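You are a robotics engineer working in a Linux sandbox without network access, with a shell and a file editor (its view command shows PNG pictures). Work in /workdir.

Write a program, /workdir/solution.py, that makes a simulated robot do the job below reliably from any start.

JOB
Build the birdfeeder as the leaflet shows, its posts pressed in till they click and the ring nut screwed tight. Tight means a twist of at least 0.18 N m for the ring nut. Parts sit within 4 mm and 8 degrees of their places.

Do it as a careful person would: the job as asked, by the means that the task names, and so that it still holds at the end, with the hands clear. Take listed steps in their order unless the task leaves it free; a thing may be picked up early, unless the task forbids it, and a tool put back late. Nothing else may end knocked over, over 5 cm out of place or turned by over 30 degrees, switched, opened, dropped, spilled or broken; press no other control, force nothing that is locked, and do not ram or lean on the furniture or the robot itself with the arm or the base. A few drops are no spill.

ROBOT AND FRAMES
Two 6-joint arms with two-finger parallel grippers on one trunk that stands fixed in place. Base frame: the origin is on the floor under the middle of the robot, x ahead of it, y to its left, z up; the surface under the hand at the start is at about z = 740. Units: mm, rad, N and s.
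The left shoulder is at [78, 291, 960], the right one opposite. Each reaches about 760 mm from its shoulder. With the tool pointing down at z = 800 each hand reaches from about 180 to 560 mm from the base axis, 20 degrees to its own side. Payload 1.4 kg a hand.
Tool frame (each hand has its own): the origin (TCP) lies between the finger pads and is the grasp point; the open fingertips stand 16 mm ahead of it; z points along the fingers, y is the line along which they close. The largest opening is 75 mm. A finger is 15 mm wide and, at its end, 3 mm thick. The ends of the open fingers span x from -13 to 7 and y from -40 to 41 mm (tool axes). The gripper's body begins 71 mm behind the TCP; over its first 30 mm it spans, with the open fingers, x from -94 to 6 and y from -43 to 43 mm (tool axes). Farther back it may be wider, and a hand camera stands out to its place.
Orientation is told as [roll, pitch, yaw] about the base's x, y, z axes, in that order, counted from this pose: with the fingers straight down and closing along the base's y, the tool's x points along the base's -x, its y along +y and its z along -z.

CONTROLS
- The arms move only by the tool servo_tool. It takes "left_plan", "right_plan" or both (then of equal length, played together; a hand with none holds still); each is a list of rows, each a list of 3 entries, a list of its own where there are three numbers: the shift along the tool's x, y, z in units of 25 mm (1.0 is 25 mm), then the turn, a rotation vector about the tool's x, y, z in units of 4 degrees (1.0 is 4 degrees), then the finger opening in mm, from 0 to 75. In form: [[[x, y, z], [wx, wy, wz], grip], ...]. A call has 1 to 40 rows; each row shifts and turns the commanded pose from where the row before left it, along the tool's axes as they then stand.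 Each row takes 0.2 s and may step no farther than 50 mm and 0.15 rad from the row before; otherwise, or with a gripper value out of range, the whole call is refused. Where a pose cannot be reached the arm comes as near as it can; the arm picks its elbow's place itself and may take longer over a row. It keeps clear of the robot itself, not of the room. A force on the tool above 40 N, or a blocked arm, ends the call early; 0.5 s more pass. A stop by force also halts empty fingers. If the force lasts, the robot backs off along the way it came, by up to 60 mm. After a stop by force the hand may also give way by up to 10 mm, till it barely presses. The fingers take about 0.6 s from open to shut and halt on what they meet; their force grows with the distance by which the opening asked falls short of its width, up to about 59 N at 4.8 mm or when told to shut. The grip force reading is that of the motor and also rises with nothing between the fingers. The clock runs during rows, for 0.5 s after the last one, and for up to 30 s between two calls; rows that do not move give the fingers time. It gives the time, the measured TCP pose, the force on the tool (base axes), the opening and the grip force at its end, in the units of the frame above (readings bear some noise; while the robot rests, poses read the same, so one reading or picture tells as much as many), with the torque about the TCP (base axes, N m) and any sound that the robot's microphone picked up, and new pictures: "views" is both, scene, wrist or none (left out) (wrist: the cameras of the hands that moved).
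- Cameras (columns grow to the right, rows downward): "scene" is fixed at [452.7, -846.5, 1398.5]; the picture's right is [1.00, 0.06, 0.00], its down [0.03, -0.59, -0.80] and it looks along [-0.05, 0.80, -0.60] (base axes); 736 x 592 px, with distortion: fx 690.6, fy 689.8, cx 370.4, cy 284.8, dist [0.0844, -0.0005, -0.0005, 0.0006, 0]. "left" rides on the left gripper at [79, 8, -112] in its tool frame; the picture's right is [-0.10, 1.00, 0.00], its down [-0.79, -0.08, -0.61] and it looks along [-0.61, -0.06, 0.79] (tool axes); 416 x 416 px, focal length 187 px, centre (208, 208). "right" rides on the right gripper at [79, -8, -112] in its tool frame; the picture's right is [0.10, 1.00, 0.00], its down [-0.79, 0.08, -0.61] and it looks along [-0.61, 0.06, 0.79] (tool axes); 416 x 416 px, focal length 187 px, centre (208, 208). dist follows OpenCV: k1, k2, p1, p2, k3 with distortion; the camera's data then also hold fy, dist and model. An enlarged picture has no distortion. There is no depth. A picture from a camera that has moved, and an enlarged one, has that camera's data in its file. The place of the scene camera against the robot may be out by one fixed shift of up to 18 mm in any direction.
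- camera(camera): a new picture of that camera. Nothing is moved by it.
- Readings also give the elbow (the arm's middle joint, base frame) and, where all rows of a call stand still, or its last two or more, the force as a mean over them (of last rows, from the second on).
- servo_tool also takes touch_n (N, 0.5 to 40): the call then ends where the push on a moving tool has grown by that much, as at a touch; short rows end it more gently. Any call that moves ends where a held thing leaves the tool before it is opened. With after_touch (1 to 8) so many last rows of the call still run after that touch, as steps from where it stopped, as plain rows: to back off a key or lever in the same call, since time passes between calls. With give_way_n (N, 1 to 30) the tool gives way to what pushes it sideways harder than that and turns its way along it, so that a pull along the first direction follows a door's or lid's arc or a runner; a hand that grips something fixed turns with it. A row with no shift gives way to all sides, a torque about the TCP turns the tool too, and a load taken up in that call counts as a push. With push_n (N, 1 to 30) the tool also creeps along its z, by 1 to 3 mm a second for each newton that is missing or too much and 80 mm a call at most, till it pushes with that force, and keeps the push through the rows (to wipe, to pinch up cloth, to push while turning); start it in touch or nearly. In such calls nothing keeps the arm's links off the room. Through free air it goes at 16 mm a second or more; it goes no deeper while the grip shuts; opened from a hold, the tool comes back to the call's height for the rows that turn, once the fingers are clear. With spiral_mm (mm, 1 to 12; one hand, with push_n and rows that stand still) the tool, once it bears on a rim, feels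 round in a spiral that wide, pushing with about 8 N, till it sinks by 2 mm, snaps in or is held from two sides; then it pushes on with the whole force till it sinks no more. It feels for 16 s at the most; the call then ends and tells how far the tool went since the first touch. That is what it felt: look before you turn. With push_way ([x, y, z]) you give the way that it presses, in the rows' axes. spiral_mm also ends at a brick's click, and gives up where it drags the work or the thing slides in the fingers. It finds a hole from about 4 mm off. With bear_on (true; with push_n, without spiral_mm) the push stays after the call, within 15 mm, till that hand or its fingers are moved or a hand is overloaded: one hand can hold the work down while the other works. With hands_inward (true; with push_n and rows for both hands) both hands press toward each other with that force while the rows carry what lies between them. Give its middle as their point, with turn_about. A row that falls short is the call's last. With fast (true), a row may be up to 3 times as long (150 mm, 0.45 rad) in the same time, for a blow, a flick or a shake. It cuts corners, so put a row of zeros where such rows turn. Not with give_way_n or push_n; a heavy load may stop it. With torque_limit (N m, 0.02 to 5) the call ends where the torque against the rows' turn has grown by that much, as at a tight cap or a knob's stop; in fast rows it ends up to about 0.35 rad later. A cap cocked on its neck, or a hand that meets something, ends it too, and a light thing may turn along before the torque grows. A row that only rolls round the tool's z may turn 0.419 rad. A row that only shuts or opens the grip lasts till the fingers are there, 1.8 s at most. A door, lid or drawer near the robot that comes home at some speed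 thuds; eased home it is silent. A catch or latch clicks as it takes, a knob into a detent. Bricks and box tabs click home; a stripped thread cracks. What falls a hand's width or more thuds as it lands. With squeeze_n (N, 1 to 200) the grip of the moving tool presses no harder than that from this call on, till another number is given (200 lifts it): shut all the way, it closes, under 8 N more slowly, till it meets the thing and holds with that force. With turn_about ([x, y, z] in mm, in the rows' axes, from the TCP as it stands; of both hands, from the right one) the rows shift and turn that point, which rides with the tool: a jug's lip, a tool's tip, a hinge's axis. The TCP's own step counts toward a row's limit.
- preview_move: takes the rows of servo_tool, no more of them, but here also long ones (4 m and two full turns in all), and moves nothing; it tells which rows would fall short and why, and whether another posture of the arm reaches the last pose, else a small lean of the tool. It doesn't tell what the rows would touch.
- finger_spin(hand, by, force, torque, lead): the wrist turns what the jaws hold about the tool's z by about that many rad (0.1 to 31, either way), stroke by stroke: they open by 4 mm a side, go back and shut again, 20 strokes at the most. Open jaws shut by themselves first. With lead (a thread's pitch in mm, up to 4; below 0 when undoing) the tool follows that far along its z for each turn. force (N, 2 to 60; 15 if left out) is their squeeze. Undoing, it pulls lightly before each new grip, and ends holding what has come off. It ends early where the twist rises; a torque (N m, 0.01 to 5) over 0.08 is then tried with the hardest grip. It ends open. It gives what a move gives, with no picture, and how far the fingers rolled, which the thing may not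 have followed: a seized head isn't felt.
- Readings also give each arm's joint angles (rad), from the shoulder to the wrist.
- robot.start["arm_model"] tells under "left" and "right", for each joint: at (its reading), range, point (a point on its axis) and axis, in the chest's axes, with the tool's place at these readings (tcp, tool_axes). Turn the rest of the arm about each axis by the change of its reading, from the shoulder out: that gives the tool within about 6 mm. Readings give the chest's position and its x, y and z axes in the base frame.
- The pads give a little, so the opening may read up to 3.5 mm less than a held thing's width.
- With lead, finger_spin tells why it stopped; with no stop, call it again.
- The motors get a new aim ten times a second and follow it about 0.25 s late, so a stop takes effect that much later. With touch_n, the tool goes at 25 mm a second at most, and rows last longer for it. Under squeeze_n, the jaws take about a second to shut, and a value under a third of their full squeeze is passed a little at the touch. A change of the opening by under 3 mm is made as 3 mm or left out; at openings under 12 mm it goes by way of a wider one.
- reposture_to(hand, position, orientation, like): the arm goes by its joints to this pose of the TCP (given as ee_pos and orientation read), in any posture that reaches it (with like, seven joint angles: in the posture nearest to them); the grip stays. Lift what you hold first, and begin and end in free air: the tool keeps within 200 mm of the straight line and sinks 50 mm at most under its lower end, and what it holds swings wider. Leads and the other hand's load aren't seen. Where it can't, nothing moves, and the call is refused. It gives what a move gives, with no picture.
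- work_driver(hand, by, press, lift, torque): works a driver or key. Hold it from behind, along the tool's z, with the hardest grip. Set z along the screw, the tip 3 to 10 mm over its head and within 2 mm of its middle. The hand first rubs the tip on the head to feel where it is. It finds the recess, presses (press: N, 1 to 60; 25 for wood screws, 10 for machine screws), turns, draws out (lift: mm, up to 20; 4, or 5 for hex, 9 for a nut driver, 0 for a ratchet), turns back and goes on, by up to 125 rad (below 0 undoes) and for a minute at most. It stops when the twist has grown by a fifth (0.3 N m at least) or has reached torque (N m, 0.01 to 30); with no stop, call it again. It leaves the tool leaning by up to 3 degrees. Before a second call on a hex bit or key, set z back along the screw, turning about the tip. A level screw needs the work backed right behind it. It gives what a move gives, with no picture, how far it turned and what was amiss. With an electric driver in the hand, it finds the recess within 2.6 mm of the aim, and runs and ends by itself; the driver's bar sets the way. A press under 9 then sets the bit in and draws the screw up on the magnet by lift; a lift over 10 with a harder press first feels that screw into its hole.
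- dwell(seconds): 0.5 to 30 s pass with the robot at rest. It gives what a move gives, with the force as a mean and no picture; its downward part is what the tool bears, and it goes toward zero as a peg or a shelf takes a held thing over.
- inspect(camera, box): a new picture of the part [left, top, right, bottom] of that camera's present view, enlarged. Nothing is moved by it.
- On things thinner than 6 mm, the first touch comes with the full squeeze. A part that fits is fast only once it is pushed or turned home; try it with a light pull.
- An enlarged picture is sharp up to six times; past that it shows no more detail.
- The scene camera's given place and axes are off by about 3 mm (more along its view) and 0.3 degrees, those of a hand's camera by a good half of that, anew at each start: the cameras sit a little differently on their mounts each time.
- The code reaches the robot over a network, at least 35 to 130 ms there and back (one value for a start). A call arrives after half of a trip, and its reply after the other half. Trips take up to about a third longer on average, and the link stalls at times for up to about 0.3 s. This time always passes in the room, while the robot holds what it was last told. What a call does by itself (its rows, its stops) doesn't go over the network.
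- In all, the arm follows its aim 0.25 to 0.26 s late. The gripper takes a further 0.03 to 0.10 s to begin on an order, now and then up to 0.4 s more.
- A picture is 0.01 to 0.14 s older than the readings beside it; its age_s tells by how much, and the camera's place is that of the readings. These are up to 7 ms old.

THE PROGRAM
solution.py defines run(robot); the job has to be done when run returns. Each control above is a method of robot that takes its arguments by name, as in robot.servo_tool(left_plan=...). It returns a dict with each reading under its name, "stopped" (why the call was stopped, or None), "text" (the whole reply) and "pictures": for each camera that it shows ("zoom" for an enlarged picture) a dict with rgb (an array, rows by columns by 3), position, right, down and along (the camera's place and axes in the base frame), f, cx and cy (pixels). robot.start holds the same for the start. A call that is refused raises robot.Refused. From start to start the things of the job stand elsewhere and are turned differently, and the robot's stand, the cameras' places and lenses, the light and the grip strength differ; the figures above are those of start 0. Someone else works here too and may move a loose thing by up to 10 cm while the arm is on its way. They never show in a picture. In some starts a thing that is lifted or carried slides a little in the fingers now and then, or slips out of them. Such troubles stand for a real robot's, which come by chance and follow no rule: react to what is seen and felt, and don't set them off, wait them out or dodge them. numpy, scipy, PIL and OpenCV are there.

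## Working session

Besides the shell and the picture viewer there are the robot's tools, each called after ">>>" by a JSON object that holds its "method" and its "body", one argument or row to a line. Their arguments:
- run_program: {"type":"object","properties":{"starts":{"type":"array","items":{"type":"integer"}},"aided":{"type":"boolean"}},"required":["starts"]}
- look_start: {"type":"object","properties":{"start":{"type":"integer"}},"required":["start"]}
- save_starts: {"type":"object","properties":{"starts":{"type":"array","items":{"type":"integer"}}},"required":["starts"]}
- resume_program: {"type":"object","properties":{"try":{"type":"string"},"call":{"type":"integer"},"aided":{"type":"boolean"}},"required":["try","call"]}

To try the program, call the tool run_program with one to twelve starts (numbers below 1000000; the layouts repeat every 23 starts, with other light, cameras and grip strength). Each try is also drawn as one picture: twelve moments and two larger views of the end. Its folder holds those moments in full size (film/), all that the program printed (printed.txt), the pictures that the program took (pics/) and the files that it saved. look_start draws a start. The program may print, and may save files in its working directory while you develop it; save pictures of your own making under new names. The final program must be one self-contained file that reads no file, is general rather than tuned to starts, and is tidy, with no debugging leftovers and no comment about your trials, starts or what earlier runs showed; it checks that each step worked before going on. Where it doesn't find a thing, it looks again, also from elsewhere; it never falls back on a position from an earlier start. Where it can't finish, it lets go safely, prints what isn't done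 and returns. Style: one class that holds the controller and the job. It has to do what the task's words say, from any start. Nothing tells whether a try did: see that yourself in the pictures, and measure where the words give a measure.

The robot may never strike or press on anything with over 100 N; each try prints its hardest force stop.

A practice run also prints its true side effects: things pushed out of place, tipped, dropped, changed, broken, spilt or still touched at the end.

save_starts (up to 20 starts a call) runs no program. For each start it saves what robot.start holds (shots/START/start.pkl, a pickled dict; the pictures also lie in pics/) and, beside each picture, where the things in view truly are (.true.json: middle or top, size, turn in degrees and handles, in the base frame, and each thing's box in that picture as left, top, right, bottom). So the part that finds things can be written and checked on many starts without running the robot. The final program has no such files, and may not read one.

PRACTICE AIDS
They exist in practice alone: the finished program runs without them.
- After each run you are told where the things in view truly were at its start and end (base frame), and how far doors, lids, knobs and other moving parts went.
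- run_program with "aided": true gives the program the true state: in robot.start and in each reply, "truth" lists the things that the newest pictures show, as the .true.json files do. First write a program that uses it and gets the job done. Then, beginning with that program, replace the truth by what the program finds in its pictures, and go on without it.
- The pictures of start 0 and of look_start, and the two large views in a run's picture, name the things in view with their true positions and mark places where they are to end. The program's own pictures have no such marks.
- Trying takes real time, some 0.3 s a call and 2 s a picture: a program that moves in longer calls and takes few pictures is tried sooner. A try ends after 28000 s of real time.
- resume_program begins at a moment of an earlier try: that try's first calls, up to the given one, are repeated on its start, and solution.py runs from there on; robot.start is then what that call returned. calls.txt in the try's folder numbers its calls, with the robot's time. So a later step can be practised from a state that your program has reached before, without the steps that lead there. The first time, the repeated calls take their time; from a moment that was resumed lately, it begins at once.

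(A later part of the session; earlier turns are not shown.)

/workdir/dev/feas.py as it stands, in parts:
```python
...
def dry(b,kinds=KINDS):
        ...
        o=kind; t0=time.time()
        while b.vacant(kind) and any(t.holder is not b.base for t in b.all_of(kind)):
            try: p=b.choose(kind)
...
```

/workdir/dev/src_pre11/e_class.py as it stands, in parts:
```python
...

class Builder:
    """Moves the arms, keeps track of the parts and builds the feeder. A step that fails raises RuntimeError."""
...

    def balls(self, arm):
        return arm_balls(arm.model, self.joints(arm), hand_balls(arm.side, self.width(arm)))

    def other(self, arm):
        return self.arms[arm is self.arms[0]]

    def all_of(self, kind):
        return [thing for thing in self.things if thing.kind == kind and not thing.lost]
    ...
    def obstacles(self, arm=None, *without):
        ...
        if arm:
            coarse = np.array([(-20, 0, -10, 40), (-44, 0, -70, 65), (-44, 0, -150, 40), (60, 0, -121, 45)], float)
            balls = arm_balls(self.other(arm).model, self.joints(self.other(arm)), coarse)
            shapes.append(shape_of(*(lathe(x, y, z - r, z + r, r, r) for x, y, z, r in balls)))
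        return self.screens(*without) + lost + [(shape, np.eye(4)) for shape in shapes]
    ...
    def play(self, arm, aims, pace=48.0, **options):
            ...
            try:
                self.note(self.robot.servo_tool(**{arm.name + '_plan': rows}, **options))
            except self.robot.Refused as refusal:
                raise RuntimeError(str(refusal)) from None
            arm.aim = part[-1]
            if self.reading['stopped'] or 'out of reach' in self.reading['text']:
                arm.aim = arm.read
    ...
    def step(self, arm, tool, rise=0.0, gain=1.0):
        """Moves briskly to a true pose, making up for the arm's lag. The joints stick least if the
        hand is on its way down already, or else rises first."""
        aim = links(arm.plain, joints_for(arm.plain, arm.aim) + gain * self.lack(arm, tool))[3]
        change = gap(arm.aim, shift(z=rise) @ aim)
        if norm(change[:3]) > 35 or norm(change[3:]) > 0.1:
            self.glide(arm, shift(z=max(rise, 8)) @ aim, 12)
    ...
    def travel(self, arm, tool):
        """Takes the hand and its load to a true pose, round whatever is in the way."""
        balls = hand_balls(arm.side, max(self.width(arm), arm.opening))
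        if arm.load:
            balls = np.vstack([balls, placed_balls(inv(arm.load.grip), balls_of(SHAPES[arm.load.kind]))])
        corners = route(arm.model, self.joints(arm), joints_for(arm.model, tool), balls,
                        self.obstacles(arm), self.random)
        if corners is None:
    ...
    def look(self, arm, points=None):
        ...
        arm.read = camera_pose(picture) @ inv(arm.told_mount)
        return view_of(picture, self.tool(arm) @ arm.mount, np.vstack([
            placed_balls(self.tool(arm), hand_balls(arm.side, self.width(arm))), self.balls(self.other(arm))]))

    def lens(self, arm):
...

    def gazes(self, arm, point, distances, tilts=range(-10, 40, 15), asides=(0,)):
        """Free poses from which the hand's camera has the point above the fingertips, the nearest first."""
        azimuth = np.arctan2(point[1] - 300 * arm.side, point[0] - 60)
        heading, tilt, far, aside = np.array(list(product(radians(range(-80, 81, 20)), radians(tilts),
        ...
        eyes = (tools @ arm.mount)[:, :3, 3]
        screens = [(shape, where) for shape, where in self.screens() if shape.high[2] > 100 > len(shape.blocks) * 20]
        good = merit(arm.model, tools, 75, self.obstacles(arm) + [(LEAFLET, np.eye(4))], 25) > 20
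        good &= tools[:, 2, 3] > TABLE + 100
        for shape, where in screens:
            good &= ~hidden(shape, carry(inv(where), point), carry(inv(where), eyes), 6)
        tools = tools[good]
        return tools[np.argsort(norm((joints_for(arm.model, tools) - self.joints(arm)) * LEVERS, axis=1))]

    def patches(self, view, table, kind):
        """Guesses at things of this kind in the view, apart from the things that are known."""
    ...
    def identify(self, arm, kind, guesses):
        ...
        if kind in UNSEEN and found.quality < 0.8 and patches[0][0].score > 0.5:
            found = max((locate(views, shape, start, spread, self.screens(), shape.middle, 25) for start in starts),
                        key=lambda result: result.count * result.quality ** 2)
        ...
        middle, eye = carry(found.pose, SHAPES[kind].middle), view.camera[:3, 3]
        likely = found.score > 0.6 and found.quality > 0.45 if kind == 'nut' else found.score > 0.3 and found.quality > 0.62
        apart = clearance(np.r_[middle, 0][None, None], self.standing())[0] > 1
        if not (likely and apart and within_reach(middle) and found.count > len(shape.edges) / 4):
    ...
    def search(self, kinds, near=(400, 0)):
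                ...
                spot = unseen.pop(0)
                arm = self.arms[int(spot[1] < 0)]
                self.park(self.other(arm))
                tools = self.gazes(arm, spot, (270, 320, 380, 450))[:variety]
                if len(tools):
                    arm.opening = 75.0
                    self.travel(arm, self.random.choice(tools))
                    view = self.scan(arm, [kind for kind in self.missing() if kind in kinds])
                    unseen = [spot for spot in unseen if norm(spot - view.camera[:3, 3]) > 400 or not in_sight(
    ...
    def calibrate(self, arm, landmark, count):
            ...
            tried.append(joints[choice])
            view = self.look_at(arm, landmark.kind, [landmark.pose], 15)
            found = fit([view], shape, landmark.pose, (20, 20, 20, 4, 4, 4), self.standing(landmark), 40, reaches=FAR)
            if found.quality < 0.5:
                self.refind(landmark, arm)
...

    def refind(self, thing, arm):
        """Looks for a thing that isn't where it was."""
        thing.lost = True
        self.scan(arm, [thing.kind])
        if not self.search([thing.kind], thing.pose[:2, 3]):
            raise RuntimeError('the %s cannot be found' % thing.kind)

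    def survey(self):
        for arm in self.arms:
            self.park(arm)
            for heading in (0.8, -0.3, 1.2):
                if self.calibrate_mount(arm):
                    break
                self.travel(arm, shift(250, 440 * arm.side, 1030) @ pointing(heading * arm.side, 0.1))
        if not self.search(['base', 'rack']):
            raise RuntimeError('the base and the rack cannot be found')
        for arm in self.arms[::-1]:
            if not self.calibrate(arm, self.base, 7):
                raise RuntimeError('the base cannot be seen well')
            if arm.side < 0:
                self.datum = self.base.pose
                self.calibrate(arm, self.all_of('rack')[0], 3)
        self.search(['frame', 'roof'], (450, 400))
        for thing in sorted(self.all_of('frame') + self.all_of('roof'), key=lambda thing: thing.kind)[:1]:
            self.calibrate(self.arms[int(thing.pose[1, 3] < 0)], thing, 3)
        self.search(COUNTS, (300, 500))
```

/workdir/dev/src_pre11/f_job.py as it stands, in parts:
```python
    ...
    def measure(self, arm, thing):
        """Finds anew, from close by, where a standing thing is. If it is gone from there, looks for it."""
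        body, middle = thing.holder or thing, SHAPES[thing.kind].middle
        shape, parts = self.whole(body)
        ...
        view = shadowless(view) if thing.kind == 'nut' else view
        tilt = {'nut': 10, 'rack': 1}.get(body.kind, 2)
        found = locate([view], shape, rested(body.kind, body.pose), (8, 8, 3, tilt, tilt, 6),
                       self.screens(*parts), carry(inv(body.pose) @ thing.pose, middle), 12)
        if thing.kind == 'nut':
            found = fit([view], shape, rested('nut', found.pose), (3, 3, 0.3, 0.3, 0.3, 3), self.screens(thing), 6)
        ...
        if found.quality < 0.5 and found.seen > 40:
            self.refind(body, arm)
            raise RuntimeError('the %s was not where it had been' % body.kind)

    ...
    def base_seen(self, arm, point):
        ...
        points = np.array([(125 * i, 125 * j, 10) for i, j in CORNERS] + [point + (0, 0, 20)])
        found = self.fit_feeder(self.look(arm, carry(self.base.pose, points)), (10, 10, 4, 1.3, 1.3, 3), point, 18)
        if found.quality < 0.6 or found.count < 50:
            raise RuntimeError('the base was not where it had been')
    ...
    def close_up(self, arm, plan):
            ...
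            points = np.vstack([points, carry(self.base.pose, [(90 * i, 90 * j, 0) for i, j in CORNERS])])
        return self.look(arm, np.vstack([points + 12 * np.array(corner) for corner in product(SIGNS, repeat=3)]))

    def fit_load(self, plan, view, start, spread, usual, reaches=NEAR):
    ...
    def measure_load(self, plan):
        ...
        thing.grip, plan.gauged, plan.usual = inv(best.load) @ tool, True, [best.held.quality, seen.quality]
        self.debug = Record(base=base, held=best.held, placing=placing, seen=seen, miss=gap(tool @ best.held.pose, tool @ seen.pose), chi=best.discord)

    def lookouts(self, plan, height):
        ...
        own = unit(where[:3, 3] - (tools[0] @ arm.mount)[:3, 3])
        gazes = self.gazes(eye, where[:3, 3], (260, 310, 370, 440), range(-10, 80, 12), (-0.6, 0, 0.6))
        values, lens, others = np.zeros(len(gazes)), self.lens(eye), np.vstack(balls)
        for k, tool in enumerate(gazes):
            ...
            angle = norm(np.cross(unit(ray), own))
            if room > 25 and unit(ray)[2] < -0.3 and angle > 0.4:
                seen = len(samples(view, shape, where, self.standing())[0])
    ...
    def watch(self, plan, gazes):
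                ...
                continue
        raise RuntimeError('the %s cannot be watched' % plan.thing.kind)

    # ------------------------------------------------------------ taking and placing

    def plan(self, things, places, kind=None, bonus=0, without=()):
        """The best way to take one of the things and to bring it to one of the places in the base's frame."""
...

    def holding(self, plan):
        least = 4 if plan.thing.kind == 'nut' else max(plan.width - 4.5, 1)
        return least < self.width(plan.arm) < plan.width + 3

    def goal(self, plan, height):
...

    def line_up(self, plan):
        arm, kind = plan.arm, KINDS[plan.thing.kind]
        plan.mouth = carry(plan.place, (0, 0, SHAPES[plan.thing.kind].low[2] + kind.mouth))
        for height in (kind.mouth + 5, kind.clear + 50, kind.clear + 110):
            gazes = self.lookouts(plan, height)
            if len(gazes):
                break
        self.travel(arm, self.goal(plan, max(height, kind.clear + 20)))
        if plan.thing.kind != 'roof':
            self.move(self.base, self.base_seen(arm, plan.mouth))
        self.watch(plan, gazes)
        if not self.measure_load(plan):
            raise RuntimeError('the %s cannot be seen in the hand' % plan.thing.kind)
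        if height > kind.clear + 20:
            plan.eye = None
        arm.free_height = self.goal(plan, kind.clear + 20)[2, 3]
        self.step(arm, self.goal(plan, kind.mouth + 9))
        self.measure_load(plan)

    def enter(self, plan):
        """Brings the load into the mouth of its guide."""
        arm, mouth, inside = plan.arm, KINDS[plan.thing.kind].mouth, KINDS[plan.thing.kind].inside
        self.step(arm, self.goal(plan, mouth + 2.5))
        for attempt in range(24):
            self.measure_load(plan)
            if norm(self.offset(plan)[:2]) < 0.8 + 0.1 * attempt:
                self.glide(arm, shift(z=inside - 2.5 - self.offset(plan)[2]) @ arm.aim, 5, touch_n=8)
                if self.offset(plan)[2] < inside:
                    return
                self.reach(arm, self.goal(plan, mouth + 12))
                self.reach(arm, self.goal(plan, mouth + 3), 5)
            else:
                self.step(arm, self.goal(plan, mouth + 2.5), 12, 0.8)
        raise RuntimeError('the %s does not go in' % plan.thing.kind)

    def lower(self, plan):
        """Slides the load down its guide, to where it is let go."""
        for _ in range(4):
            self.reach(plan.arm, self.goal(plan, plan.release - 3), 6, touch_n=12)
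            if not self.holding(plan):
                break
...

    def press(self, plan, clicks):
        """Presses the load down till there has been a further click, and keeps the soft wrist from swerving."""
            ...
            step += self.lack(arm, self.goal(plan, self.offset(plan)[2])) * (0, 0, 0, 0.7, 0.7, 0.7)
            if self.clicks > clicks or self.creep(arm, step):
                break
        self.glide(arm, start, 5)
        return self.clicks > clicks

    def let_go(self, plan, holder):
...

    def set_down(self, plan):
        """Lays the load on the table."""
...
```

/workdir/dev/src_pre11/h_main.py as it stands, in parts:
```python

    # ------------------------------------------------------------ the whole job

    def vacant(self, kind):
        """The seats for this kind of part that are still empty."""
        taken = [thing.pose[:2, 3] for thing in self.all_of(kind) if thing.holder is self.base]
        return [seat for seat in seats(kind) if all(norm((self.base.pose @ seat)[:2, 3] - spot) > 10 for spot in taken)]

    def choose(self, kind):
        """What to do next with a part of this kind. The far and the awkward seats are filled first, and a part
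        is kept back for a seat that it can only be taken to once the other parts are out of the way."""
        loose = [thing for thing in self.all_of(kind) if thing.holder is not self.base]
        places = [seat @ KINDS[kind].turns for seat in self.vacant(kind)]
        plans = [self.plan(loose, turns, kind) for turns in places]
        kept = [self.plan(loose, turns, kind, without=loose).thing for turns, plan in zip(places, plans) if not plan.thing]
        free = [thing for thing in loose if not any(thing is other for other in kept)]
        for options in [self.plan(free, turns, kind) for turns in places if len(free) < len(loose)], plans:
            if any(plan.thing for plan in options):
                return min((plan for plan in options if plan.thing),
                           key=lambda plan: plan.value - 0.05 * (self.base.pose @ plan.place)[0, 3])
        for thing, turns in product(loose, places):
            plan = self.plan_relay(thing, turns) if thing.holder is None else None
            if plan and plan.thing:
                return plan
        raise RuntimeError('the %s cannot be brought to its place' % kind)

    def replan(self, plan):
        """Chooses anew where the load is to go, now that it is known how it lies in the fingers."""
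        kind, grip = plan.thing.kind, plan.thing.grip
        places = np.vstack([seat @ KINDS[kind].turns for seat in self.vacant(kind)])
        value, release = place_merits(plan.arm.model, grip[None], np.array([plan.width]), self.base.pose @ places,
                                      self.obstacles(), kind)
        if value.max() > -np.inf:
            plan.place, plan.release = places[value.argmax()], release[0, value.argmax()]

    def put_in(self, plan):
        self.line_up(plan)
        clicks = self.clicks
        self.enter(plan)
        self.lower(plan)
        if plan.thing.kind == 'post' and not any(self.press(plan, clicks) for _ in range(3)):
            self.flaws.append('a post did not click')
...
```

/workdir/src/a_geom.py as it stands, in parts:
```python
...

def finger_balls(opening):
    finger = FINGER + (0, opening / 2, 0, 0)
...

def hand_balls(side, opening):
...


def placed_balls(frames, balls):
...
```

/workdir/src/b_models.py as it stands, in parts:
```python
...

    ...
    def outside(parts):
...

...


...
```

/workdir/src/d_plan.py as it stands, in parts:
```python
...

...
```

```bash
cd /workdir && cat > /tmp/e2.py <<'EOF'
exec(open('/workdir/dev/ed.py').read())
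ed('d_plan.py', "pinch((0, 0, 6), ROUND, 17.7, 6.5)", "pinch((0, 0, 7.5), ROUND, 17.7, 6.5)",
   "finger_balls(way.width + 3))", "finger_balls(way.width + 2.5))",
   "for tool, tilt in zip(tools[room > 0], TILTS[room > 0])]", "for tool, tilt in zip(tools[room > 0.5], TILTS[room > 0.5])]")
# ---- class
between('e_class.py', "    def balls(self, arm):", "    def other(self, arm):", '''    def carried(self, arm, *without):
        """Balls that cover the hand and its load, in the tool's frame."""
        balls = hand_balls(arm.side, max(self.width(arm), arm.opening))
        if arm.load is None or any(arm.load is thing for thing in without):
            return balls
        return np.vstack([balls, placed_balls(inv(arm.load.grip), balls_of(SHAPES[arm.load.kind]))])

    def balls(self, arm, *without):
        return arm_balls(arm.model, self.joints(arm), self.carried(arm, *without))

''')
ed('e_class.py', """            coarse = np.array([(-20, 0, -10, 40), (-44, 0, -70, 65), (-44, 0, -150, 40), (60, 0, -121, 45)], float)
            balls = arm_balls(self.other(arm).model, self.joints(self.other(arm)), coarse)
""", """            balls = self.balls(self.other(arm), *without)
""",
"""        balls = hand_balls(arm.side, max(self.width(arm), arm.opening))
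        if arm.load:
            balls = np.vstack([balls, placed_balls(inv(arm.load.grip), balls_of(SHAPES[arm.load.kind]))])
        corners = route(arm.model, self.joints(arm), joints_for(arm.model, tool), balls,
""", """        corners = route(arm.model, self.joints(arm), joints_for(arm.model, tool), self.carried(arm),
""",
"""        return view_of(picture, self.tool(arm) @ arm.mount, np.vstack([
            placed_balls(self.tool(arm), hand_balls(arm.side, self.width(arm))), self.balls(self.other(arm))]))
""", """        own, other = placed_balls(self.tool(arm), hand_balls(arm.side, self.width(arm))), self.other(arm)
        return view_of(picture, self.tool(arm) @ arm.mount, np.vstack([own, self.balls(other, other.load)]))
""",
"""            try:
                self.note(self.robot.servo_tool(**{arm.name + '_plan': rows}, **options))
            except self.robot.Refused as refusal:
                raise RuntimeError(str(refusal)) from None
""", """            self.note(self.robot.servo_tool(**{arm.name + '_plan': rows}, **options))
""",
"""        hand is on its way down already, or else rises first.\"\"\"
""", """        hand is on its way down already, or else rises first.\"\"\"
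        if norm((arm.aim - arm.read)[:3, 3]) > 20:
            raise RuntimeError('the %s hand is held back' % arm.name)
""",
"""    def gazes(self, arm, point, distances, tilts=range(-10, 40, 15), asides=(0,)):
        \"\"\"Free poses from which the hand's camera has the point above the fingertips, the nearest first.\"\"\"
""", """    def gazes(self, arm, point, distances, tilts=range(-10, 40, 15), asides=(0,), alone=False):
        \"\"\"Free poses from which the hand's camera has the point above the fingertips, the nearest first.
        If alone, the other arm is left out of account.\"\"\"
""",
"""        screens = [(shape, where) for shape, where in self.screens() if shape.high[2] > 100 > len(shape.blocks) * 20]
        good = merit(arm.model, tools, 75, self.obstacles(arm) + [(LEAFLET, np.eye(4))], 25) > 20
        good &= tools[:, 2, 3] > TABLE + 100
        for shape, where in screens:
            good &= ~hidden(shape, carry(inv(where), point), carry(inv(where), eyes), 6)
""", """        good = merit(arm.model, tools, 75, self.obstacles(None if alone else arm) + [(LEAFLET, np.eye(4))], 25) > 20
        good &= tools[:, 2, 3] > TABLE + 100
        for shape, where in self.screens(*self.all_of('base')):
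            if shape.high[2] > 100:
                good &= ~hidden(shape, carry(inv(where), point), carry(inv(where), eyes), 6)
""",
"""    def patches(self, view, table, kind):""", """    def face(self, arm, point, distances, variety=1):
        \"\"\"Brings the empty hand to look at a point, from one of so many poses. Returns whether it can.\"\"\"
        tools = self.gazes(arm, point, distances)[:variety]
        if len(tools):
            arm.opening = 75.0
            self.travel(arm, self.random.choice(tools))
        return len(tools) > 0

    def patches(self, view, table, kind):""",
"shape.middle, 25) for start in starts)", "shape.middle, 45) for start in starts)",
"""        likely = found.score > 0.6 and found.quality > 0.45 if kind == 'nut' else found.score > 0.3 and found.quality > 0.62
""", """        score, quality = {'nut': (0.6, 0.45), 'base': (0.3, 0.72), 'rack': (0.3, 0.72)}.get(kind, (0.3, 0.62))
        likely = found.score > score and found.quality > quality
""",
"""                arm = self.arms[int(spot[1] < 0)]
                self.park(self.other(arm))
                tools = self.gazes(arm, spot, (270, 320, 380, 450))[:variety]
                if len(tools):
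                    arm.opening = 75.0
                    self.travel(arm, self.random.choice(tools))
""", """                arm = self.free_arm(spot)
                self.park(self.other(arm))
                if self.face(arm, spot, (270, 320, 380, 450), variety):
""",
"""    def all_of(self, kind):""", """    def free_arm(self, point):
        \"\"\"The arm on the point's side, unless it has a load.\"\"\"
        arm = self.arms[int(point[1] < 0)]
        return self.other(arm) if arm.load else arm

    def all_of(self, kind):""",
"""            found = fit([view], shape, landmark.pose, (20, 20, 20, 4, 4, 4), self.standing(landmark), 40, reaches=FAR)
""", """            found = locate([view], shape, landmark.pose, (20, 20, 20, 4, 4, 4), self.standing(landmark), shape.middle,
                           15 if sightings else 50, 0.7)
""",
"""            view = self.look_at(arm, landmark.kind, [landmark.pose], 15)
""", """            view = self.look_at(arm, landmark.kind, [landmark.pose], 15 if sightings or arm.sightings else 40)
""")
between('e_class.py', "    def refind(self, thing, arm):", None, '''    def refind(self, thing, arm):
        """Looks for a thing that isn't where it was."""
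        thing.lost = True
        self.scan(arm, [thing.kind])
        if not self.search([thing.kind], thing.pose[:2, 3]):
            raise RuntimeError('the %s cannot be found' % thing.kind)

    def strayed(self, thing):
        """Looks all over the table for a thing that can't be made out in its place. Returns whether it lies there."""
        thing.lost = True
        try:
            self.search([thing.kind], thing.pose[:2, 3])
            return not thing.lost
        finally:
            thing.lost = False

    def find_base(self, arm):
        """Finds the feeder anew from afar, in case it has been moved."""
        shape, parts = self.whole(self.base)
        for variety in (1, 10, 30, 30):
            if self.face(arm, carry(self.base.pose, (0, 0, 60)), (330, 400, 470), variety):
                view = self.look(arm, carry(self.base.pose, padded(np.array([(0, 0, 60)]), 170)))
                found = locate([view], shape, level(self.base.pose), (40, 40, 4, 1.3, 1.3, 12), self.screens(*parts),
                               shape.middle, 110, 0.72)
                if found.quality > 0.72 and found.count > 80:
                    return self.move(self.base, found.pose)
            self.park(self.other(arm))
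        self.strayed(self.base)

    def survey(self):
        """Finds the parts, and calibrates both arms against the base."""
        self.datum = None
        for arm in self.arms:
            arm.model, arm.mount, arm.sightings = arm.plain, arm.first_mount, []
            self.park(arm)
            for heading in (0.8, -0.3, 1.2):
                if self.calibrate_mount(arm):
                    break
                self.travel(arm, shift(250, 440 * arm.side, 1030) @ pointing(heading * arm.side, 0.1))
        if not self.search(['base', 'rack']):
            raise RuntimeError('the base and the rack cannot be found')
        left, right = self.arms
        for arm in (right, left):
            if not self.calibrate(arm, self.base, 7):
                raise RuntimeError('the base cannot be seen well')
            if arm is right:
                self.datum = self.base.pose
        self.park(left)
        self.find_base(right)
        if norm(gap(self.datum, self.base.pose)[:2]) > 6:
            raise RuntimeError('the base was moved while the arms were being calibrated')
        self.calibrate(right, self.all_of('rack')[0], 3)
        self.search(['frame', 'roof'], (450, 400))
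        for thing in (self.all_of('frame') + self.all_of('roof'))[:1]:
            self.calibrate(self.free_arm(thing.pose[:3, 3]), thing, 3)
        self.search(COUNTS, (300, 500))
''')
EOF
python3 /tmp/e2.py && python3 /tmp/t1.py | cut -c1-230 && python3 /tmp/t2.py | cut -c1-600
```

```text
cone 288 288 0.02s {np.int64(18): [-35, -25, -12, 0, 12, 24, 35, 45, 55, 65, 78, 90]}
post 336 336 0.02s {np.int64(18): [-35, -25, -12, 0, 12, 24, 35, 45, 55, 65, 78, 90], np.int64(10): [-35, -25, -12, 0, 12, 24, 35, 45, 55, 65, 78, 90]}
pane 216 216 0.01s {np.int64(3): [-35, -25, -12, 0, 12, 24, 35, 45, 55, 65, 78, 90]}
cup 576 24 0.02s {np.int64(39): [0]}
perch 600 600 0.05s {np.int64(12): [-38, -36, -35, -28, -26, -25, -14, -12, 0, 12, 14, 24, 25, 27, 35, 36, 38, 45, 46, 49, 55, 56, 58, 65, 66, 68, 78, 79, 90]}
frame 288 192 0.02s {np.int64(29): [-25, -12, 0, 12, 24, 35, 45, 55, 65, 78]}
roof 288 288 0.03s {np.int64(29): [-35, -25, -12, 0, 12, 24, 35, 45, 55, 65, 78, 90]}
washer 288 288 0.01s {np.int64(26): [-35, -25, -12, 0, 12, 24, 35, 45, 55, 65, 78, 90]}
nut 24 16 0.00s {(np.float64(17.7), -90): [12, 24, 35, 45, 55, 65, 78, 90], (np.float64(17.7), 90): [-35, -12, 0, 12, 24, 35, 45, 55]}
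nut 24 19 0.00s {(np.float64(17.7), -90): [-12, 0, 12, 24, 35, 45, 55, 65, 78, 90], (np.float64(17.7), 90): [-35, -12, 0, 12, 24, 35, 45, 55, 65]}
nut 24 16 0.00s {(np.float64(17.7), 90): [-35, -12, 0, 12, 24, 35, 45, 55], (np.float64(17.7), -90): [12, 24, 35, 45, 55, 65, 78, 90]}
nut 48 39 0.01s {(np.float64(17.7), 90): [-35, -25, -12, 0, 12, 24, 55, 65, 78, 90], (np.float64(17.7), -90): [-35, -25, -12, 0, 12, 24, 35, 45, 55, 65, 78, 90], (np.float64(6.2), 90): [12, 24, 35, 45, 55, 65, 78, 90], (np.float64
nut 312 64 0.05s {(np.float64(17.7), -30): [24, 35, 65, 90], (np.float64(17.7), -15): [24, 35, 65, 90], (np.float64(17.7), 0): [24, 35, 65, 90], (np.float64(17.7), 15): [24, 35, 65, 90]}
perch 48 38 0.00s {np.int64(12): [-35, -25, -12, 0, 12, 24, 35, 45, 55, 65, 78]}
post 48 24 0.00s {np.int64(18): [-35, -25, -12, 0, 12, 24, 35, 45, 55, 65, 78, 90]}
0 -90/11 ring -2.8 contact [ 1.3 14.3] low 3.5 | 0 -90/24 ring -1.1 contact [ 1.6 14.3] low 5.1 | 0 -90/35 ring -0.4 contact [ 1.8 14.3] low 6.8 | 0 -90/45 ring -0.4 contact [ 1.9 14.3] low 8.7 | 0 90/-11 ring 3.1 contact [ 1.3 14.3] low 1.3 | 0 90/0 ring 4.4 contact [ 0.9 13.8] low -0.4 | 0 90/11 ring 3.7 contact [ 0.5 13.7] low -1.5 | 0 90/24 ring 2.7 contact [ 0.  13.4] low -2.3 | 0 90/35 ring 1.7 contact [ 0.  13.2] low -2.7 | 0 90/45 ring 0.5 contact [ 0.2 13.1] low -3.1 | 
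1 -90/-11 ring -2.4 contact [ 0.7 13.6] low 1.6 | 1 -90/0 ring -2.2 contact [ 1.  14.2] low 3.5 | 1 -90/12 ring -0.8 contact [ 0.9 14.3] low 4.8 | 1 -90/24 ring 0.2 contact [ 0.8 14.3] low 6.3 | 1 -90/35 ring 1.9 contact [ 0.6 13.8] low 8.0 | 1 -90/45 ring 2.5 contact [ 0.2 13.6] low 9.8 | 1 90/-11 ring 2.1 contact [ 0.9 14.3] low 2.7 | 1 90/0 ring 3.4 contact [ 0.8 14. ] low 1.0 | 1 90/11 ring 4.0 contact [ 0.7 13.6] low -0.7 | 1 90/24 ring 4.3 contact [ 0.  13.1] low -2.0 | 1 90/35 ring 4.4 contact [ 0.  12.6] low -2.9 | 1 90/45 ring 4.2 contact [ 0.  12.2] low -3.7 | 
3 90/-24 ring 99.0 contact [ 1.9 14.3] low 2.0 | 3 90/-11 ring 99.0 contact [ 1.4 14.3] low 0.3 | 3 90/0 ring 99.0 contact [ 0.8 13.9] low -1.3 | 3 90/11 ring 99.0 contact [ 0.1 14. ] low -1.9 | 3 90/24 ring 99.0 contact [ 0.  14.1] low -2.1 | 3 -90/-24 ring 99.0 contact [ 0.  14.1] low -0.2 | 3 -90/-11 ring 99.0 contact [ 0.1 14. ] low 0.2 | 3 -90/0 ring 99.0 contact [ 1.1 14.2] low 1.2 | 3 -90/12 ring 99.0 contact [ 1.4 14.3] low 2.6 | 3 -90/24 ring 99.0 contact [ 1.9 14.3] low 4.2 | 3 -90/35 ring 99.0 contact [ 2.3 14.3] low 5.8 | 3 -90/45 ring 99.0 contact [ 2.7 14.3] low 7.7 | 
```

```bash
cd /workdir && cat > /tmp/e3.py <<'EOF'
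exec(open('/workdir/dev/ed.py').read())
between('d_plan.py', "def pinch(", "def kind_of(", '''def pinch(point, headings, width, depth, cost=0.0, lean=0.0, slope=0.0, upward=-2.0):
    """Ways to close the fingers on a point of a part, along lines with these headings and this slope.
    Fingers that come with a lean roll the part square to themselves. upward is the least that the
    tool's x must rise in the part's frame, for the fingers' broad heels to keep clear of its top."""
    return [Record(point=np.array(point, float), width=width, depth=depth, cost=cost, lean=lean, upward=upward,
                   across=unit(np.array([cos(a), sin(a), slope]))) for a in headings]


''')
between('d_plan.py', "def ways_to_take(", "def clearance(", '''def ways_to_take(kind, where):
    """Tool poses for taking a part that lies at where, with the fingertips kept above the table,
    and the grips that come of them; both in the part's frame."""
    rows = []
    for way in KINDS[kind].pinches:
        point, across = carry(where, way.point), where[:3, :3] @ way.across
        if abs(across[2]) < 0.135:
            tools = pad_poses(min(way.depth, point[2] - TABLE - 0.8), way.depth)
            square_on = inv(where) @ shift(*point) @ about(2, np.arctan2(-across[0], across[1]))
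            rows += [(pick, grip, way.width, way.cost + abs(tilt - 0.15) * 2) for pick, grip, tilt
                     in zip(square_on @ about(0, way.lean) @ tools, square_on @ tools, TILTS) if grip[2, 0] > way.upward]
    picks, grips, widths, costs = (np.array([row[k] for row in rows], float) for k in range(4))
    return Record(picks=picks.reshape(-1, 4, 4), grips=grips.reshape(-1, 4, 4), widths=widths, costs=costs)


''')
ed('d_plan.py', "pinch((0, 0, 7.5), ROUND, 17.7, 6.5)", "pinch((0, 0, 7), ROUND, 17.7, 6.5, upward=0.65)")
between('a_geom.py', "def finger_balls(", "def placed_balls(", '''def hand_balls(side, opening):
    finger = FINGER + (0, opening / 2, 0, 0)
    return np.vstack([finger, finger * (1, -1, 1, 1), PALM, [(86, 8 * side, -121, 21)]])


''')
between('b_models.py', "def distance(shape, points):", "FLOOR, RIM,", '''def distance(shape, points):
    """Signed distance from points in the shape's frame to its solids."""
    p = points[:, None]
    beyond = np.abs(p - shape.blocks[:, :3]) - shape.blocks[:, 3:]
    x, y, foot, top, r, slope = shape.lathes.T
    out, up, height = np.hypot(p[..., 0] - x, p[..., 1] - y) - r, p[..., 2] - foot, top - foot
    nearest = np.clip((out * slope + up) / (1 + slope ** 2), 0, height)
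    wall = np.hypot(out - slope * nearest, up - nearest)
    return np.c_[norm(np.maximum(beyond, 0), axis=-1) + np.minimum(beyond.max(-1), 0),
                 np.where(out > slope * np.clip(up, 0, height), wall, np.max([-up, up - height, -wall], 0))].min(1)


''')
# ---- job
ed('f_job.py', """        \"\"\"Finds anew, from close by, where a standing thing is. If it is gone from there, looks for it.\"\"\"
""", """        \"\"\"Finds anew, from close by, where a thing is that is to be taken. If it is gone from there, looks for it.\"\"\"
""",
"""        tilt = {'nut': 10, 'rack': 1}.get(body.kind, 2)
        found = locate([view], shape, rested(body.kind, body.pose), (8, 8, 3, tilt, tilt, 6),
                       self.screens(*parts), carry(inv(body.pose) @ thing.pose, middle), 12)
""", """        aloft = thing.grip is not None
        tilt = 5 if aloft else {'nut': 10, 'rack': 1}.get(body.kind, 2)
        found = locate([view], shape, body.pose if aloft else rested(body.kind, body.pose), (8, 8, 3, tilt, tilt, 6),
                       self.screens(*parts), carry(inv(body.pose) @ thing.pose, middle), 12)
""",
"""            self.refind(body, arm)
            raise""", """            if not aloft:
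                self.refind(body, arm)
            raise""",
"""        found = self.fit_feeder(self.look(arm, carry(self.base.pose, points)), (10, 10, 4, 1.3, 1.3, 3), point, 18)
""", """        found = self.fit_feeder(self.look(arm, carry(self.base.pose, points)), (10, 10, 4, 1.3, 1.3, 3), point, 18)
""",
"""        return self.look(arm, np.vstack([points + 12 * np.array(corner) for corner in product(SIGNS, repeat=3)]))
""", """        return self.look(arm, padded(points, 12))
""",
"""        self.debug = Record(base=base, held=best.held, placing=placing, seen=seen, miss=gap(tool @ best.held.pose, tool @ seen.pose), chi=best.discord)
""", "",
"""        gazes = self.gazes(eye, where[:3, 3], (260, 310, 370, 440), range(-10, 80, 12), (-0.6, 0, 0.6))
""", """        gazes = self.gazes(eye, where[:3, 3], (260, 310, 370, 440), range(-10, 80, 12), (-0.6, 0, 0.6), alone=True)
        steepness = 0.3 if plan.mouth[2] < POST_TOP else 0
""",
"unit(ray)[2] < -0.3 and angle > 0.4:", "unit(ray)[2] < -steepness and angle > 0.4:",
"""        raise RuntimeError('the %s cannot be watched' % plan.thing.kind)
""", """        if len(gazes) and self.failures < 3:
            raise RuntimeError('the %s cannot be watched' % plan.thing.kind)
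        self.park(eye)
""")
between('f_job.py', "    def plan(self, things, places", "    def holding(self, plan):", '''    def plan(self, things, places, kind=None, bonus=0, without=(), arms=None):
        """The best way to take one of the things and to bring it to one of the places in the base's frame."""
        best = Record(value=-np.inf, thing=None)
        for thing, arm in product(things, arms or self.arms):
            obstacles, ways = self.obstacles(None, thing, *without), ways_to_take(thing.kind, thing.pose)
            taking = pick_merits(arm.model, ways, thing.kind, thing.pose,
                                 obstacles if thing.grip is None else self.obstacles(arm, thing))
            good = np.flatnonzero(taking > -np.inf)
            if len(good) and len(places):
                placing, release = place_merits(arm.model, ways.grips[good], ways.widths[good],
                                                self.base.pose @ places, obstacles, kind)
                value = taking[good, None] + placing + bonus + self.whim((len(good), 1))
                i, j = np.unravel_index(value.argmax(), value.shape)
                if value[i, j] > best.value:
                    best = Record(value=value[i, j], thing=thing, arm=arm, pick=ways.picks[good[i]], place=places[j],
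                                  grip=ways.grips[good[i]], width=ways.widths[good[i]], release=release[i, j],
                                  relay=kind is None)
        return best

    def whim(self, size):
        """Chance values that grow with the setbacks, so that a way that failed isn't chosen again and again."""
        return 0.7 * self.failures * self.random.normal(size=size)

    def free_spots(self, thing, aloft=False):
        """Poses in the base's frame where the thing could lie as it lay, or be held upright in the air."""
        shape = SHAPES[thing.kind]
        heights, ideal = ((150, 210), (340, 60)) if aloft else ((10,), (380, 250))
        spots = np.array(list(product(range(260, 561, 50), range(-520, 521, 65), TABLE + np.array(heights))))
        room = np.min([distance(other, carry(inv(where), spots)) for other, where in self.standing(thing)], 0)
        spots = spots[room > norm(shape.high - shape.low) / 2 + 25]
        spots = spots[np.argsort(norm(np.abs(spots[:, :2]) - ideal, axis=1))[:16]]
        rest = np.eye(4) if aloft else rested(thing.kind, thing.pose)
        rest, spots = shift(*-carry(rest, shape.middle) * (1, 1, aloft)) @ rest, spots * (1, 1, aloft)
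        return (inv(self.base.pose) @ shift(*spots.T)[:, None] @ yaws(360, 30) @ rest).reshape(-1, 4, 4)

    def stopovers(self, thing, places, carrier):
        """Poses to which an arm may bring the thing so that it can be taken on to one of the places, and how well.
        A perch can't stand by itself, so it is passed to the other hand in the air."""
        aloft, obstacles = thing.kind == 'perch', self.obstacles(None, thing)
        spots = self.free_spots(thing, aloft)
        ways, onward = ways_to_take(thing.kind, self.base.pose @ spots[0]), np.full(len(spots), -np.inf)
        for arm in [self.other(carrier)] if aloft else self.arms:
            placing = place_merits(arm.model, ways.grips, ways.widths, self.base.pose @ places, obstacles,
                                   thing.kind)[0].max(1) - ways.costs
            good = np.argsort(-placing)[:min(np.isfinite(placing).sum(), 40)]
            taking = place_merits(arm.model, ways.picks[good], ways.widths[good] + 5, self.base.pose @ spots, obstacles)[0]
            onward = np.maximum(onward, (taking + placing[good, None]).max(0, initial=-np.inf))
        good = np.argsort(-onward)[:min(np.isfinite(onward).sum(), 150 if aloft else 40)]
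        return spots[good], onward[good]

    def approach(self, plan):
        """Brings the open fingers round the thing. Returns the pose that they were meant to reach."""
        arm, thing = plan.arm, plan.thing
        arm.opening = opening_for(plan.width)
        above = headroom(thing.kind, thing.pose, thing.pose @ plan.pick)
        self.travel(arm, shift(z=max(above + 15, HOVER)) @ thing.pose @ plan.pick)
        for attempt in range(5):
            self.measure(arm, thing)
            tool = thing.pose @ plan.pick
            if attempt and norm((tool - self.tool(arm))[:2, 3]) < 1.5 + 0.5 * attempt:
                break
            if not attempt:
                self.reach(arm, shift(z=above + 9) @ tool, 12)
            self.step(arm, shift(z=above) @ tool, 12 if attempt else 0, 0.9)
        if above > 16:
            self.step(arm, shift(z=8) @ tool)
        tips = carry(tool, [(7, 0, 16), (-6, 0, 16)])[:, 2].min()
        if tips < TABLE + 4:
            self.step(arm, shift(z=TABLE - 1 - tips) @ tool)
        for _ in range(3):
            if (self.tool(arm) - tool)[2, 3] > 1.2:
                self.step(arm, tool)
        return tool

    def grasp(self, plan):
        arm, thing = plan.arm, plan.thing
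        tool = self.approach(plan)
        self.set_fingers(arm, 0, 12 if thing.kind == 'cup' else 200)
        self.play(arm, [arm.aim] * 2)
        if not self.holding(plan):
            thing.lost = thing.holder is None and thing.grip is None
            raise RuntimeError('the %s was not gripped well' % thing.kind)
        thing.grip = plan.grip @ shift(*(inv(tool) @ self.tool(arm))[:3, 3] * (1, 0, 1))
        self.task, arm.load, self.other(arm).load, thing.holder = plan, thing, None, None

    def take(self, plan):
        arm = plan.arm
        self.park(self.other(arm))
        self.grasp(plan)
        above = shift(z=HOVER) @ self.tool(arm)
        if self.glide(arm, shift(z=18) @ arm.aim, 6) or self.reach(arm, above) or not self.holding(plan):
            raise RuntimeError('the %s did not come up with the hand' % plan.thing.kind)

    def hand_over(self, plan):
        """Holds the load out, and takes it with the other hand."""
        giver, taker, thing = plan.arm, self.other(plan.arm), plan.thing
        self.park(taker)
        self.travel(giver, self.goal(plan, 0))
        thing.pose = self.load_pose(giver)
        onward = self.plan([thing], np.vstack(self.places(thing.kind)), thing.kind, arms=[taker])
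        if not onward.thing:
            raise RuntimeError('the other hand cannot take the %s' % thing.kind)
        self.grasp(onward)
        self.set_fingers(giver, plan.width + 12)
        self.reach(giver, self.tool(giver) @ shift(z=-60), 10)

''')
ed('f_job.py', """        least = 4 if plan.thing.kind == 'nut' else max(plan.width - 4.5, 1)
        return least < self.width(plan.arm) < plan.width + 3
""", """        return max(plan.width - 4.5, 1) < self.width(plan.arm) < plan.width + 3
""")
between('f_job.py', "    def line_up(self, plan):", "    def press(self, plan", '''    def line_up(self, plan):
        """Brings the load over its guide, and the other hand to where it sees both from the side."""
        arm, kind = plan.arm, KINDS[plan.thing.kind]
        plan.mouth = carry(plan.place, (0, 0, SHAPES[plan.thing.kind].low[2] + kind.mouth))
        plan.eye, plan.gauged, plan.usual, plan.clicks = None, False, [0.95, 0.95], self.clicks
        self.park(self.other(arm))
        for height in (kind.mouth + 5, kind.clear + 50, kind.clear + 110):
            gazes = self.lookouts(plan, height)
            if len(gazes):
                break
        self.travel(arm, self.goal(plan, max(height * bool(len(gazes)), kind.clear + 20)))
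        if not self.holding(plan):
            raise RuntimeError('the %s has left the hand' % plan.thing.kind)
        if plan.thing.kind != 'roof':
            self.move(self.base, self.base_seen(arm, plan.mouth))
        self.watch(plan, gazes)
        self.measure_load(plan)
        if height > kind.clear + 20:
            plan.eye = None
        arm.free_height = self.goal(plan, kind.clear + 20)[2, 3]
        self.step(arm, self.goal(plan, kind.mouth + 9))
        self.measure_load(plan)

    def enter(self, plan):
        """Brings the load into the mouth of its guide."""
        arm, mouth, inside = plan.arm, KINDS[plan.thing.kind].mouth, KINDS[plan.thing.kind].inside
        self.step(arm, self.goal(plan, mouth + 2.5))
        for attempt in range(24):
            if not self.holding(plan):
                break
            self.measure_load(plan)
            if norm(self.offset(plan)[:2]) < 0.8 + 0.1 * attempt:
                aim = arm.aim
                self.glide(arm, shift(z=inside - 2.5 - self.offset(plan)[2]) @ aim, 5, touch_n=8)
                if self.offset(plan)[2] < inside:
                    return
                self.play(arm, [shift(z=height) @ aim for height in (12, 12, 6, 0)])
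            else:
                self.step(arm, self.goal(plan, mouth + 2.5), 12, 0.8)
        raise RuntimeError('the %s does not go in' % plan.thing.kind)

    def lower(self, plan):
        """Slides the load down its guide, to where it is let go."""
        for _ in range(4):
            self.reach(plan.arm, self.goal(plan, plan.release - 3), 6, touch_n=12)
            if not self.holding(plan):
                break
            if self.clicks > plan.clicks or self.offset(plan)[2] < plan.release + (5 if plan.thing.kind == 'post' else 2):
                return
        raise RuntimeError('the %s does not slide home' % plan.thing.kind)

''')
ed('f_job.py', "    def press(self, plan, clicks):", "    def press(self, plan):",
"if self.clicks > clicks or self.creep(arm, step):", "if self.clicks > plan.clicks or self.creep(arm, step):",
"        return self.clicks > clicks\n", "        return self.clicks > plan.clicks\n",
"""    def set_down(self, plan):""", """    def seated(self, plan):
        \"\"\"Whether a part that was let go can be seen in its place, by one hand or the other.\"\"\"
        shape, thing = SHAPES[plan.thing.kind], plan.thing
        for attempt, arm in enumerate([plan.arm, self.other(plan.arm)] * 2):
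            if attempt > 1:
                self.park(self.other(arm))
                if not self.face(arm, carry(thing.pose, shape.high * (0, 0, 1) + (0, 0, 8)), (240, 290, 340), 10):
                    continue
                self.move(self.base, self.base_seen(arm, thing.pose[:3, 3] * 0 + plan.place[:3, 3]))
            elif attempt and plan.eye is None:
                continue
            view = self.look(arm, padded(carry(thing.pose, np.vstack(hulls(shape))), 14))
            if attempt == 1:
                view.camera = self.base.pose @ plan.eye
            found = locate([view], shape, thing.pose, (2, 2, 2, 1, 1, 1), self.standing(thing), shape.middle, 3)
            if found.quality > 0.6 and found.count >= 15 and norm(found.pivot - carry(thing.pose, shape.middle)) < 6:
                return True
        return False

    def set_down(self, plan):""")
ed('f_job.py', "thing.pose[:3, 3] * 0 + plan.place[:3, 3]", "plan.place[:3, 3]")
open('/workdir/src/h_main.py','w').write('''
    # ------------------------------------------------------------ the whole job

    def places(self, kind):
        """For each seat for this kind of part that is still empty, the poses in which a part fits it."""
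        taken = [thing.pose[:2, 3] for thing in self.all_of(kind) if thing.holder is self.base]
        return [seat @ KINDS[kind].turns for seat in seats(kind)
                if all(norm((self.base.pose @ seat)[:2, 3] - spot) > 10 for spot in taken)]

    def choose(self, kind):
        """What to do next with a part of this kind. The far and the awkward seats are filled first, and a part
        is kept back for a seat that it can only be taken to once the other parts are out of the way.
        A perch that lies on its side goes first, while there is a choice of seats."""
        loose, places = [thing for thing in self.all_of(kind) if thing.holder is not self.base], self.places(kind)
        fallen = [thing for thing in loose if kind == 'perch' and thing.pose[2, 2] < 0.7]
        plans = [self.plan([] if fallen else loose, turns, kind) for turns in places]
        kept = [self.plan(loose, turns, kind, without=loose).thing
                for turns, plan in zip(places, plans) if not plan.thing and not fallen]
        free = [thing for thing in loose if not any(thing is other for other in kept)]
        for options in [self.plan(free, turns, kind) for turns in places if len(free) < len(loose)], plans:
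            if any(plan.thing for plan in options):
                return min((plan for plan in options if plan.thing),
                           key=lambda plan: plan.value - 0.05 * (self.base.pose @ plan.place)[0, 3])
        for thing in fallen or [thing for thing in loose if thing.holder is None]:
            relays = []
            for arm in self.arms:
                spots, onward = self.stopovers(thing, np.vstack(places), arm)
                relays.append(self.plan([thing], spots, bonus=onward, arms=[arm]))
            if any(plan.thing for plan in relays):
                return max(relays, key=lambda plan: plan.value)
        raise RuntimeError('the %s cannot be brought to its place' % kind)

    def redirect(self, plan, places, kind=None, bonus=0):
        """Sends the load to the best of the places, now that it is known how it lies in the fingers."""
        value, release = place_merits(plan.arm.model, plan.thing.grip[None], np.array([plan.width]),
                                      self.base.pose @ places, self.obstacles(), kind)
        value = value[0] + bonus + self.whim(len(places))
        if np.isfinite(value).any():
            plan.place, plan.release, plan.relay = places[value.argmax()], release[0, value.argmax()], kind is None
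        return np.isfinite(value).any()

    def replan(self, plan):
        """Chooses anew where the load is to go: to a seat or, if that keeps failing, to where it can be taken afresh."""
        kind, places = plan.thing.kind, np.vstack(self.places(plan.thing.kind))
        if (self.failures < 4 or kind == 'pane') and self.redirect(plan, places, kind):
            return
        if kind != 'pane':
            spots, onward = self.stopovers(plan.thing, places, plan.arm)
            self.redirect(plan, spots, bonus=onward)

    def put_in(self, plan):
        kind = plan.thing.kind
        self.line_up(plan)
        self.enter(plan)
        self.lower(plan)
        if kind == 'post' and not any(self.press(plan) for _ in range(3)):
            self.flaws.append('a post did not click')
        self.let_go(plan, self.base)
        if not self.seated(plan):
            if self.strayed(plan.thing):
                raise RuntimeError('the %s did not stay in its place' % kind)
            self.flaws.append('a %s could not be seen in its place' % kind)

    def install(self, kind):
        """Takes a part of this kind and brings it to its seat, or to where it can be taken better."""
        if not self.places(kind):
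            return
        if any(arm.load for arm in self.arms):
            if self.failures:
                self.find_base(self.other(self.task.arm))
            self.replan(self.task)
        else:
            lost = [thing for thing in self.things if thing.lost]
            if not self.search(['base', 'rack', kind], lost[0].pose[:2, 3] if lost else (400, 0)):
                raise RuntimeError('a %s cannot be found' % kind)
            self.task = self.choose(kind)
            self.take(self.task)
        (self.put_in if not self.task.relay else self.hand_over if kind == 'perch' else self.set_down)(self.task)

    def fill(self, kind):
        """Fills all the seats for this kind of part."""
        for _ in range(2 * len(seats(kind)) + 5):
            if not self.places(kind):
                return
            self.persist(self.install, kind)
        raise RuntimeError('the %s does not get to its place' % kind)

    def fasten(self):
        """Screws the nut tight. After setbacks, first makes sure of the feeder and that the nut is still on it."""
        if self.failures:
            self.find_base(self.free_arm(self.base.pose[:3, 3]))
        if self.failures > 1 and self.all_of('nut'):
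            self.strayed(self.all_of('nut')[0])
        self.fill('nut')
        self.screw(self.all_of('nut')[0])
        self.tight = True

    def withdraw(self):
        """Lays down what a hand still holds, and brings both hands clear."""
        if any(arm.load for arm in self.arms):
            self.park(self.other(self.task.arm))
            if self.redirect(self.task, self.free_spots(self.task.thing)):
                self.set_down(self.task)
        for arm in self.arms:
            self.park(arm)

    def recover(self):
        """Brings the hands into free air after a step has failed, and notes a load that is gone."""
        for arm in self.arms:
            thing = arm.load
            if thing and not self.holding(self.task):
                thing.pose, thing.lost = rested(thing.kind, self.load_pose(arm)), True
                thing.grip = arm.load = None
            if not arm.load and arm.opening < 1 < self.width(arm):
                self.set_fingers(arm, opening_for(self.width(arm)))
            rise = arm.free_height - self.tool(arm)[2, 3]
            if rise > 10:
                self.reach(arm, shift(z=rise) @ self.tool(arm), 10, touch_n=20)

    def persist(self, step, *arguments):
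        """Tries a step till it works, and gives up after several setbacks."""
        for self.failures in range(7):
            try:
                return step(*arguments)
            except (RuntimeError, ValueError, IndexError, cv2.error, self.robot.Refused) as trouble:
                print('Setback: %s.' % trouble)
                self.recover()
        raise GivenUp()

    def build(self):
        try:
            self.persist(self.survey)
            for kind in KINDS:
                self.fill(kind)
            self.persist(self.fasten)
        except GivenUp:
            self.flaws += ['%d of the parts "%s" not put in' % (len(self.places(kind)), kind)
                           for kind in KINDS if self.places(kind)] if self.all_of('base') else ['nothing is built']
            self.flaws.append('the ring nut is not screwed tight')
        try:
            self.persist(self.withdraw)
        except GivenUp:
            self.flaws.append('the hands are not drawn back')
        print('Not done: %s.' % '; '.join(self.flaws) if self.flaws else 'The birdfeeder is built.')


def run(robot):
    Builder(robot).build()
''')
ed('h_main.py', "        raise RuntimeError('the %s does not get to its place' % kind)\n", "        raise GivenUp()\n", "        self.tight = True\n", "")
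ed('e_class.py', "class Builder:", '''class GivenUp(Exception):
    pass


class Builder:''')
EOF
python3 /tmp/e3.py && sed -i 's/b.vacant(kind)/b.places(kind)/' dev/feas.py && bash feas.sh 1-12
```

```text
0 cone l6 (0s) | post l9 r10 r10 r11 (3s) | pane l8 l8 r9 r8 (2s) | cup l8 l7 (1s) | perch l10 l11 r7 r1 (3s) | frame l10 (0s) | roof l10 (0s) | washer l9 (0s) | nut (0s) stroke [30, 28]
1 cone l2 (0s) | post l3 r9 r8 r10 (2s) | pane l4 r5 r7 r2 (3s) | cup l9 l9 (1s) | perch r7 l11 r10 r0 (3s) | frame l9 (0s) | roof l9 (0s) | washer l7 (0s) | nut (0s) stroke [28, 27]
2 cone l4 (0s) | post l6 r9 l9 r10 (3s) | pane r7 l8 r7 r8 (2s) | cup l6 l6 (1s) | perch r-5 l12 r10 l11 (3s) | frame l9 (0s) | roof l11 (0s) | washer l8 (0s) | nut (0s) stroke [28, 26]
3 cone l0 (0s) | post r6 r11 r11 r11 (3s) | pane l6 r9 r9 r10 (2s) | cup l6 r4 (1s) | perch r8 r7 r11 r5 (2s) | frame l8 (0s) | roof l10 (0s) | washer l8 (0s) | nut (0s) stroke [28, 28]
4 cone l4 (0s) | post r9 l10 l10 r11 (3s) | pane l9 r9 l8 r9 (2s) | cup r8 l0 (1s) | perch l11 r11 l11 r6 (3s) | frame l10 (0s) | roof l10 (0s) | washer l9 (0s) | nut (0s) stroke [30, 26]
5 cone l2 (0s) | post l8 r10 r10 r11 (3s) | pane l7 r8 r6 r7 (2s) | cup l3 l-1 (0s) | perch l10 r8 l7 r4 (3s) | frame l9 (0s) | roof l9 (0s) | washer l8 (0s) | nut (0s) stroke [30, 29]
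6 cone l2 (0s) | post r6 r10 r10 r11 (3s) | pane l5 r9 r8 r9 (2s) | cup r5 l4 (1s) | perch r3 r6 r11 r0 (2s) | frame l9 (0s) | roof l10 (0s) | washer l7 (0s) | nut (0s) stroke [28, 29]
7 cone l5 (0s) | post r10 r12 r12 r12 (4s) | pane r9 r10 r9 r10 (3s) | cup l8 r6 (1s) | perch r11 r11 r13 r8 (3s) | frame l9 (0s) | roof l11 (0s) | washer l9 (0s) | nut (0s) stroke [29, 28]
8 cone l3 (0s) | post r5 r10 r10 r10 (3s) | pane r6 r9 r8 r5 (2s) | cup l9 l8 (1s) | perch r8 l12 r12 r12 (4s) | frame l10 (0s) | roof l11 (0s) | washer l8 (0s) | nut (0s) stroke [29, 29]
9 cone r3 (0s) | post r10 r12 r12 r11 (3s) | pane r9 r9 r9 r9 (2s) | cup l6 l8 (1s) | perch r11 r11 r12 r7 (3s) | frame l8 (0s) | roof l10 (0s) | washer r8 (0s) | nut (0s) stroke [29, 29]
10 cone l5 (0s) | post l9 r12 r12 r12 (3s) | pane r8 l8 r8 r9 (2s) | cup r5 l6 (0s) | perch r11 r9 r8 l8 (3s) | frame l9 (0s) | roof l10 (0s) | washer l8 (0s) | nut (0s) stroke [29, 28]
11 cone l4 (0s) | post r8 r12 r12 r12 (3s) | pane l7 r9 r9 r10 (2s) | cup r7 l7 (1s) | perch l10 r11 r12 r11 (3s) | frame l8 (0s) | roof l11 (0s) | washer l7 (0s) | nut (0s) stroke [29, 28]
```

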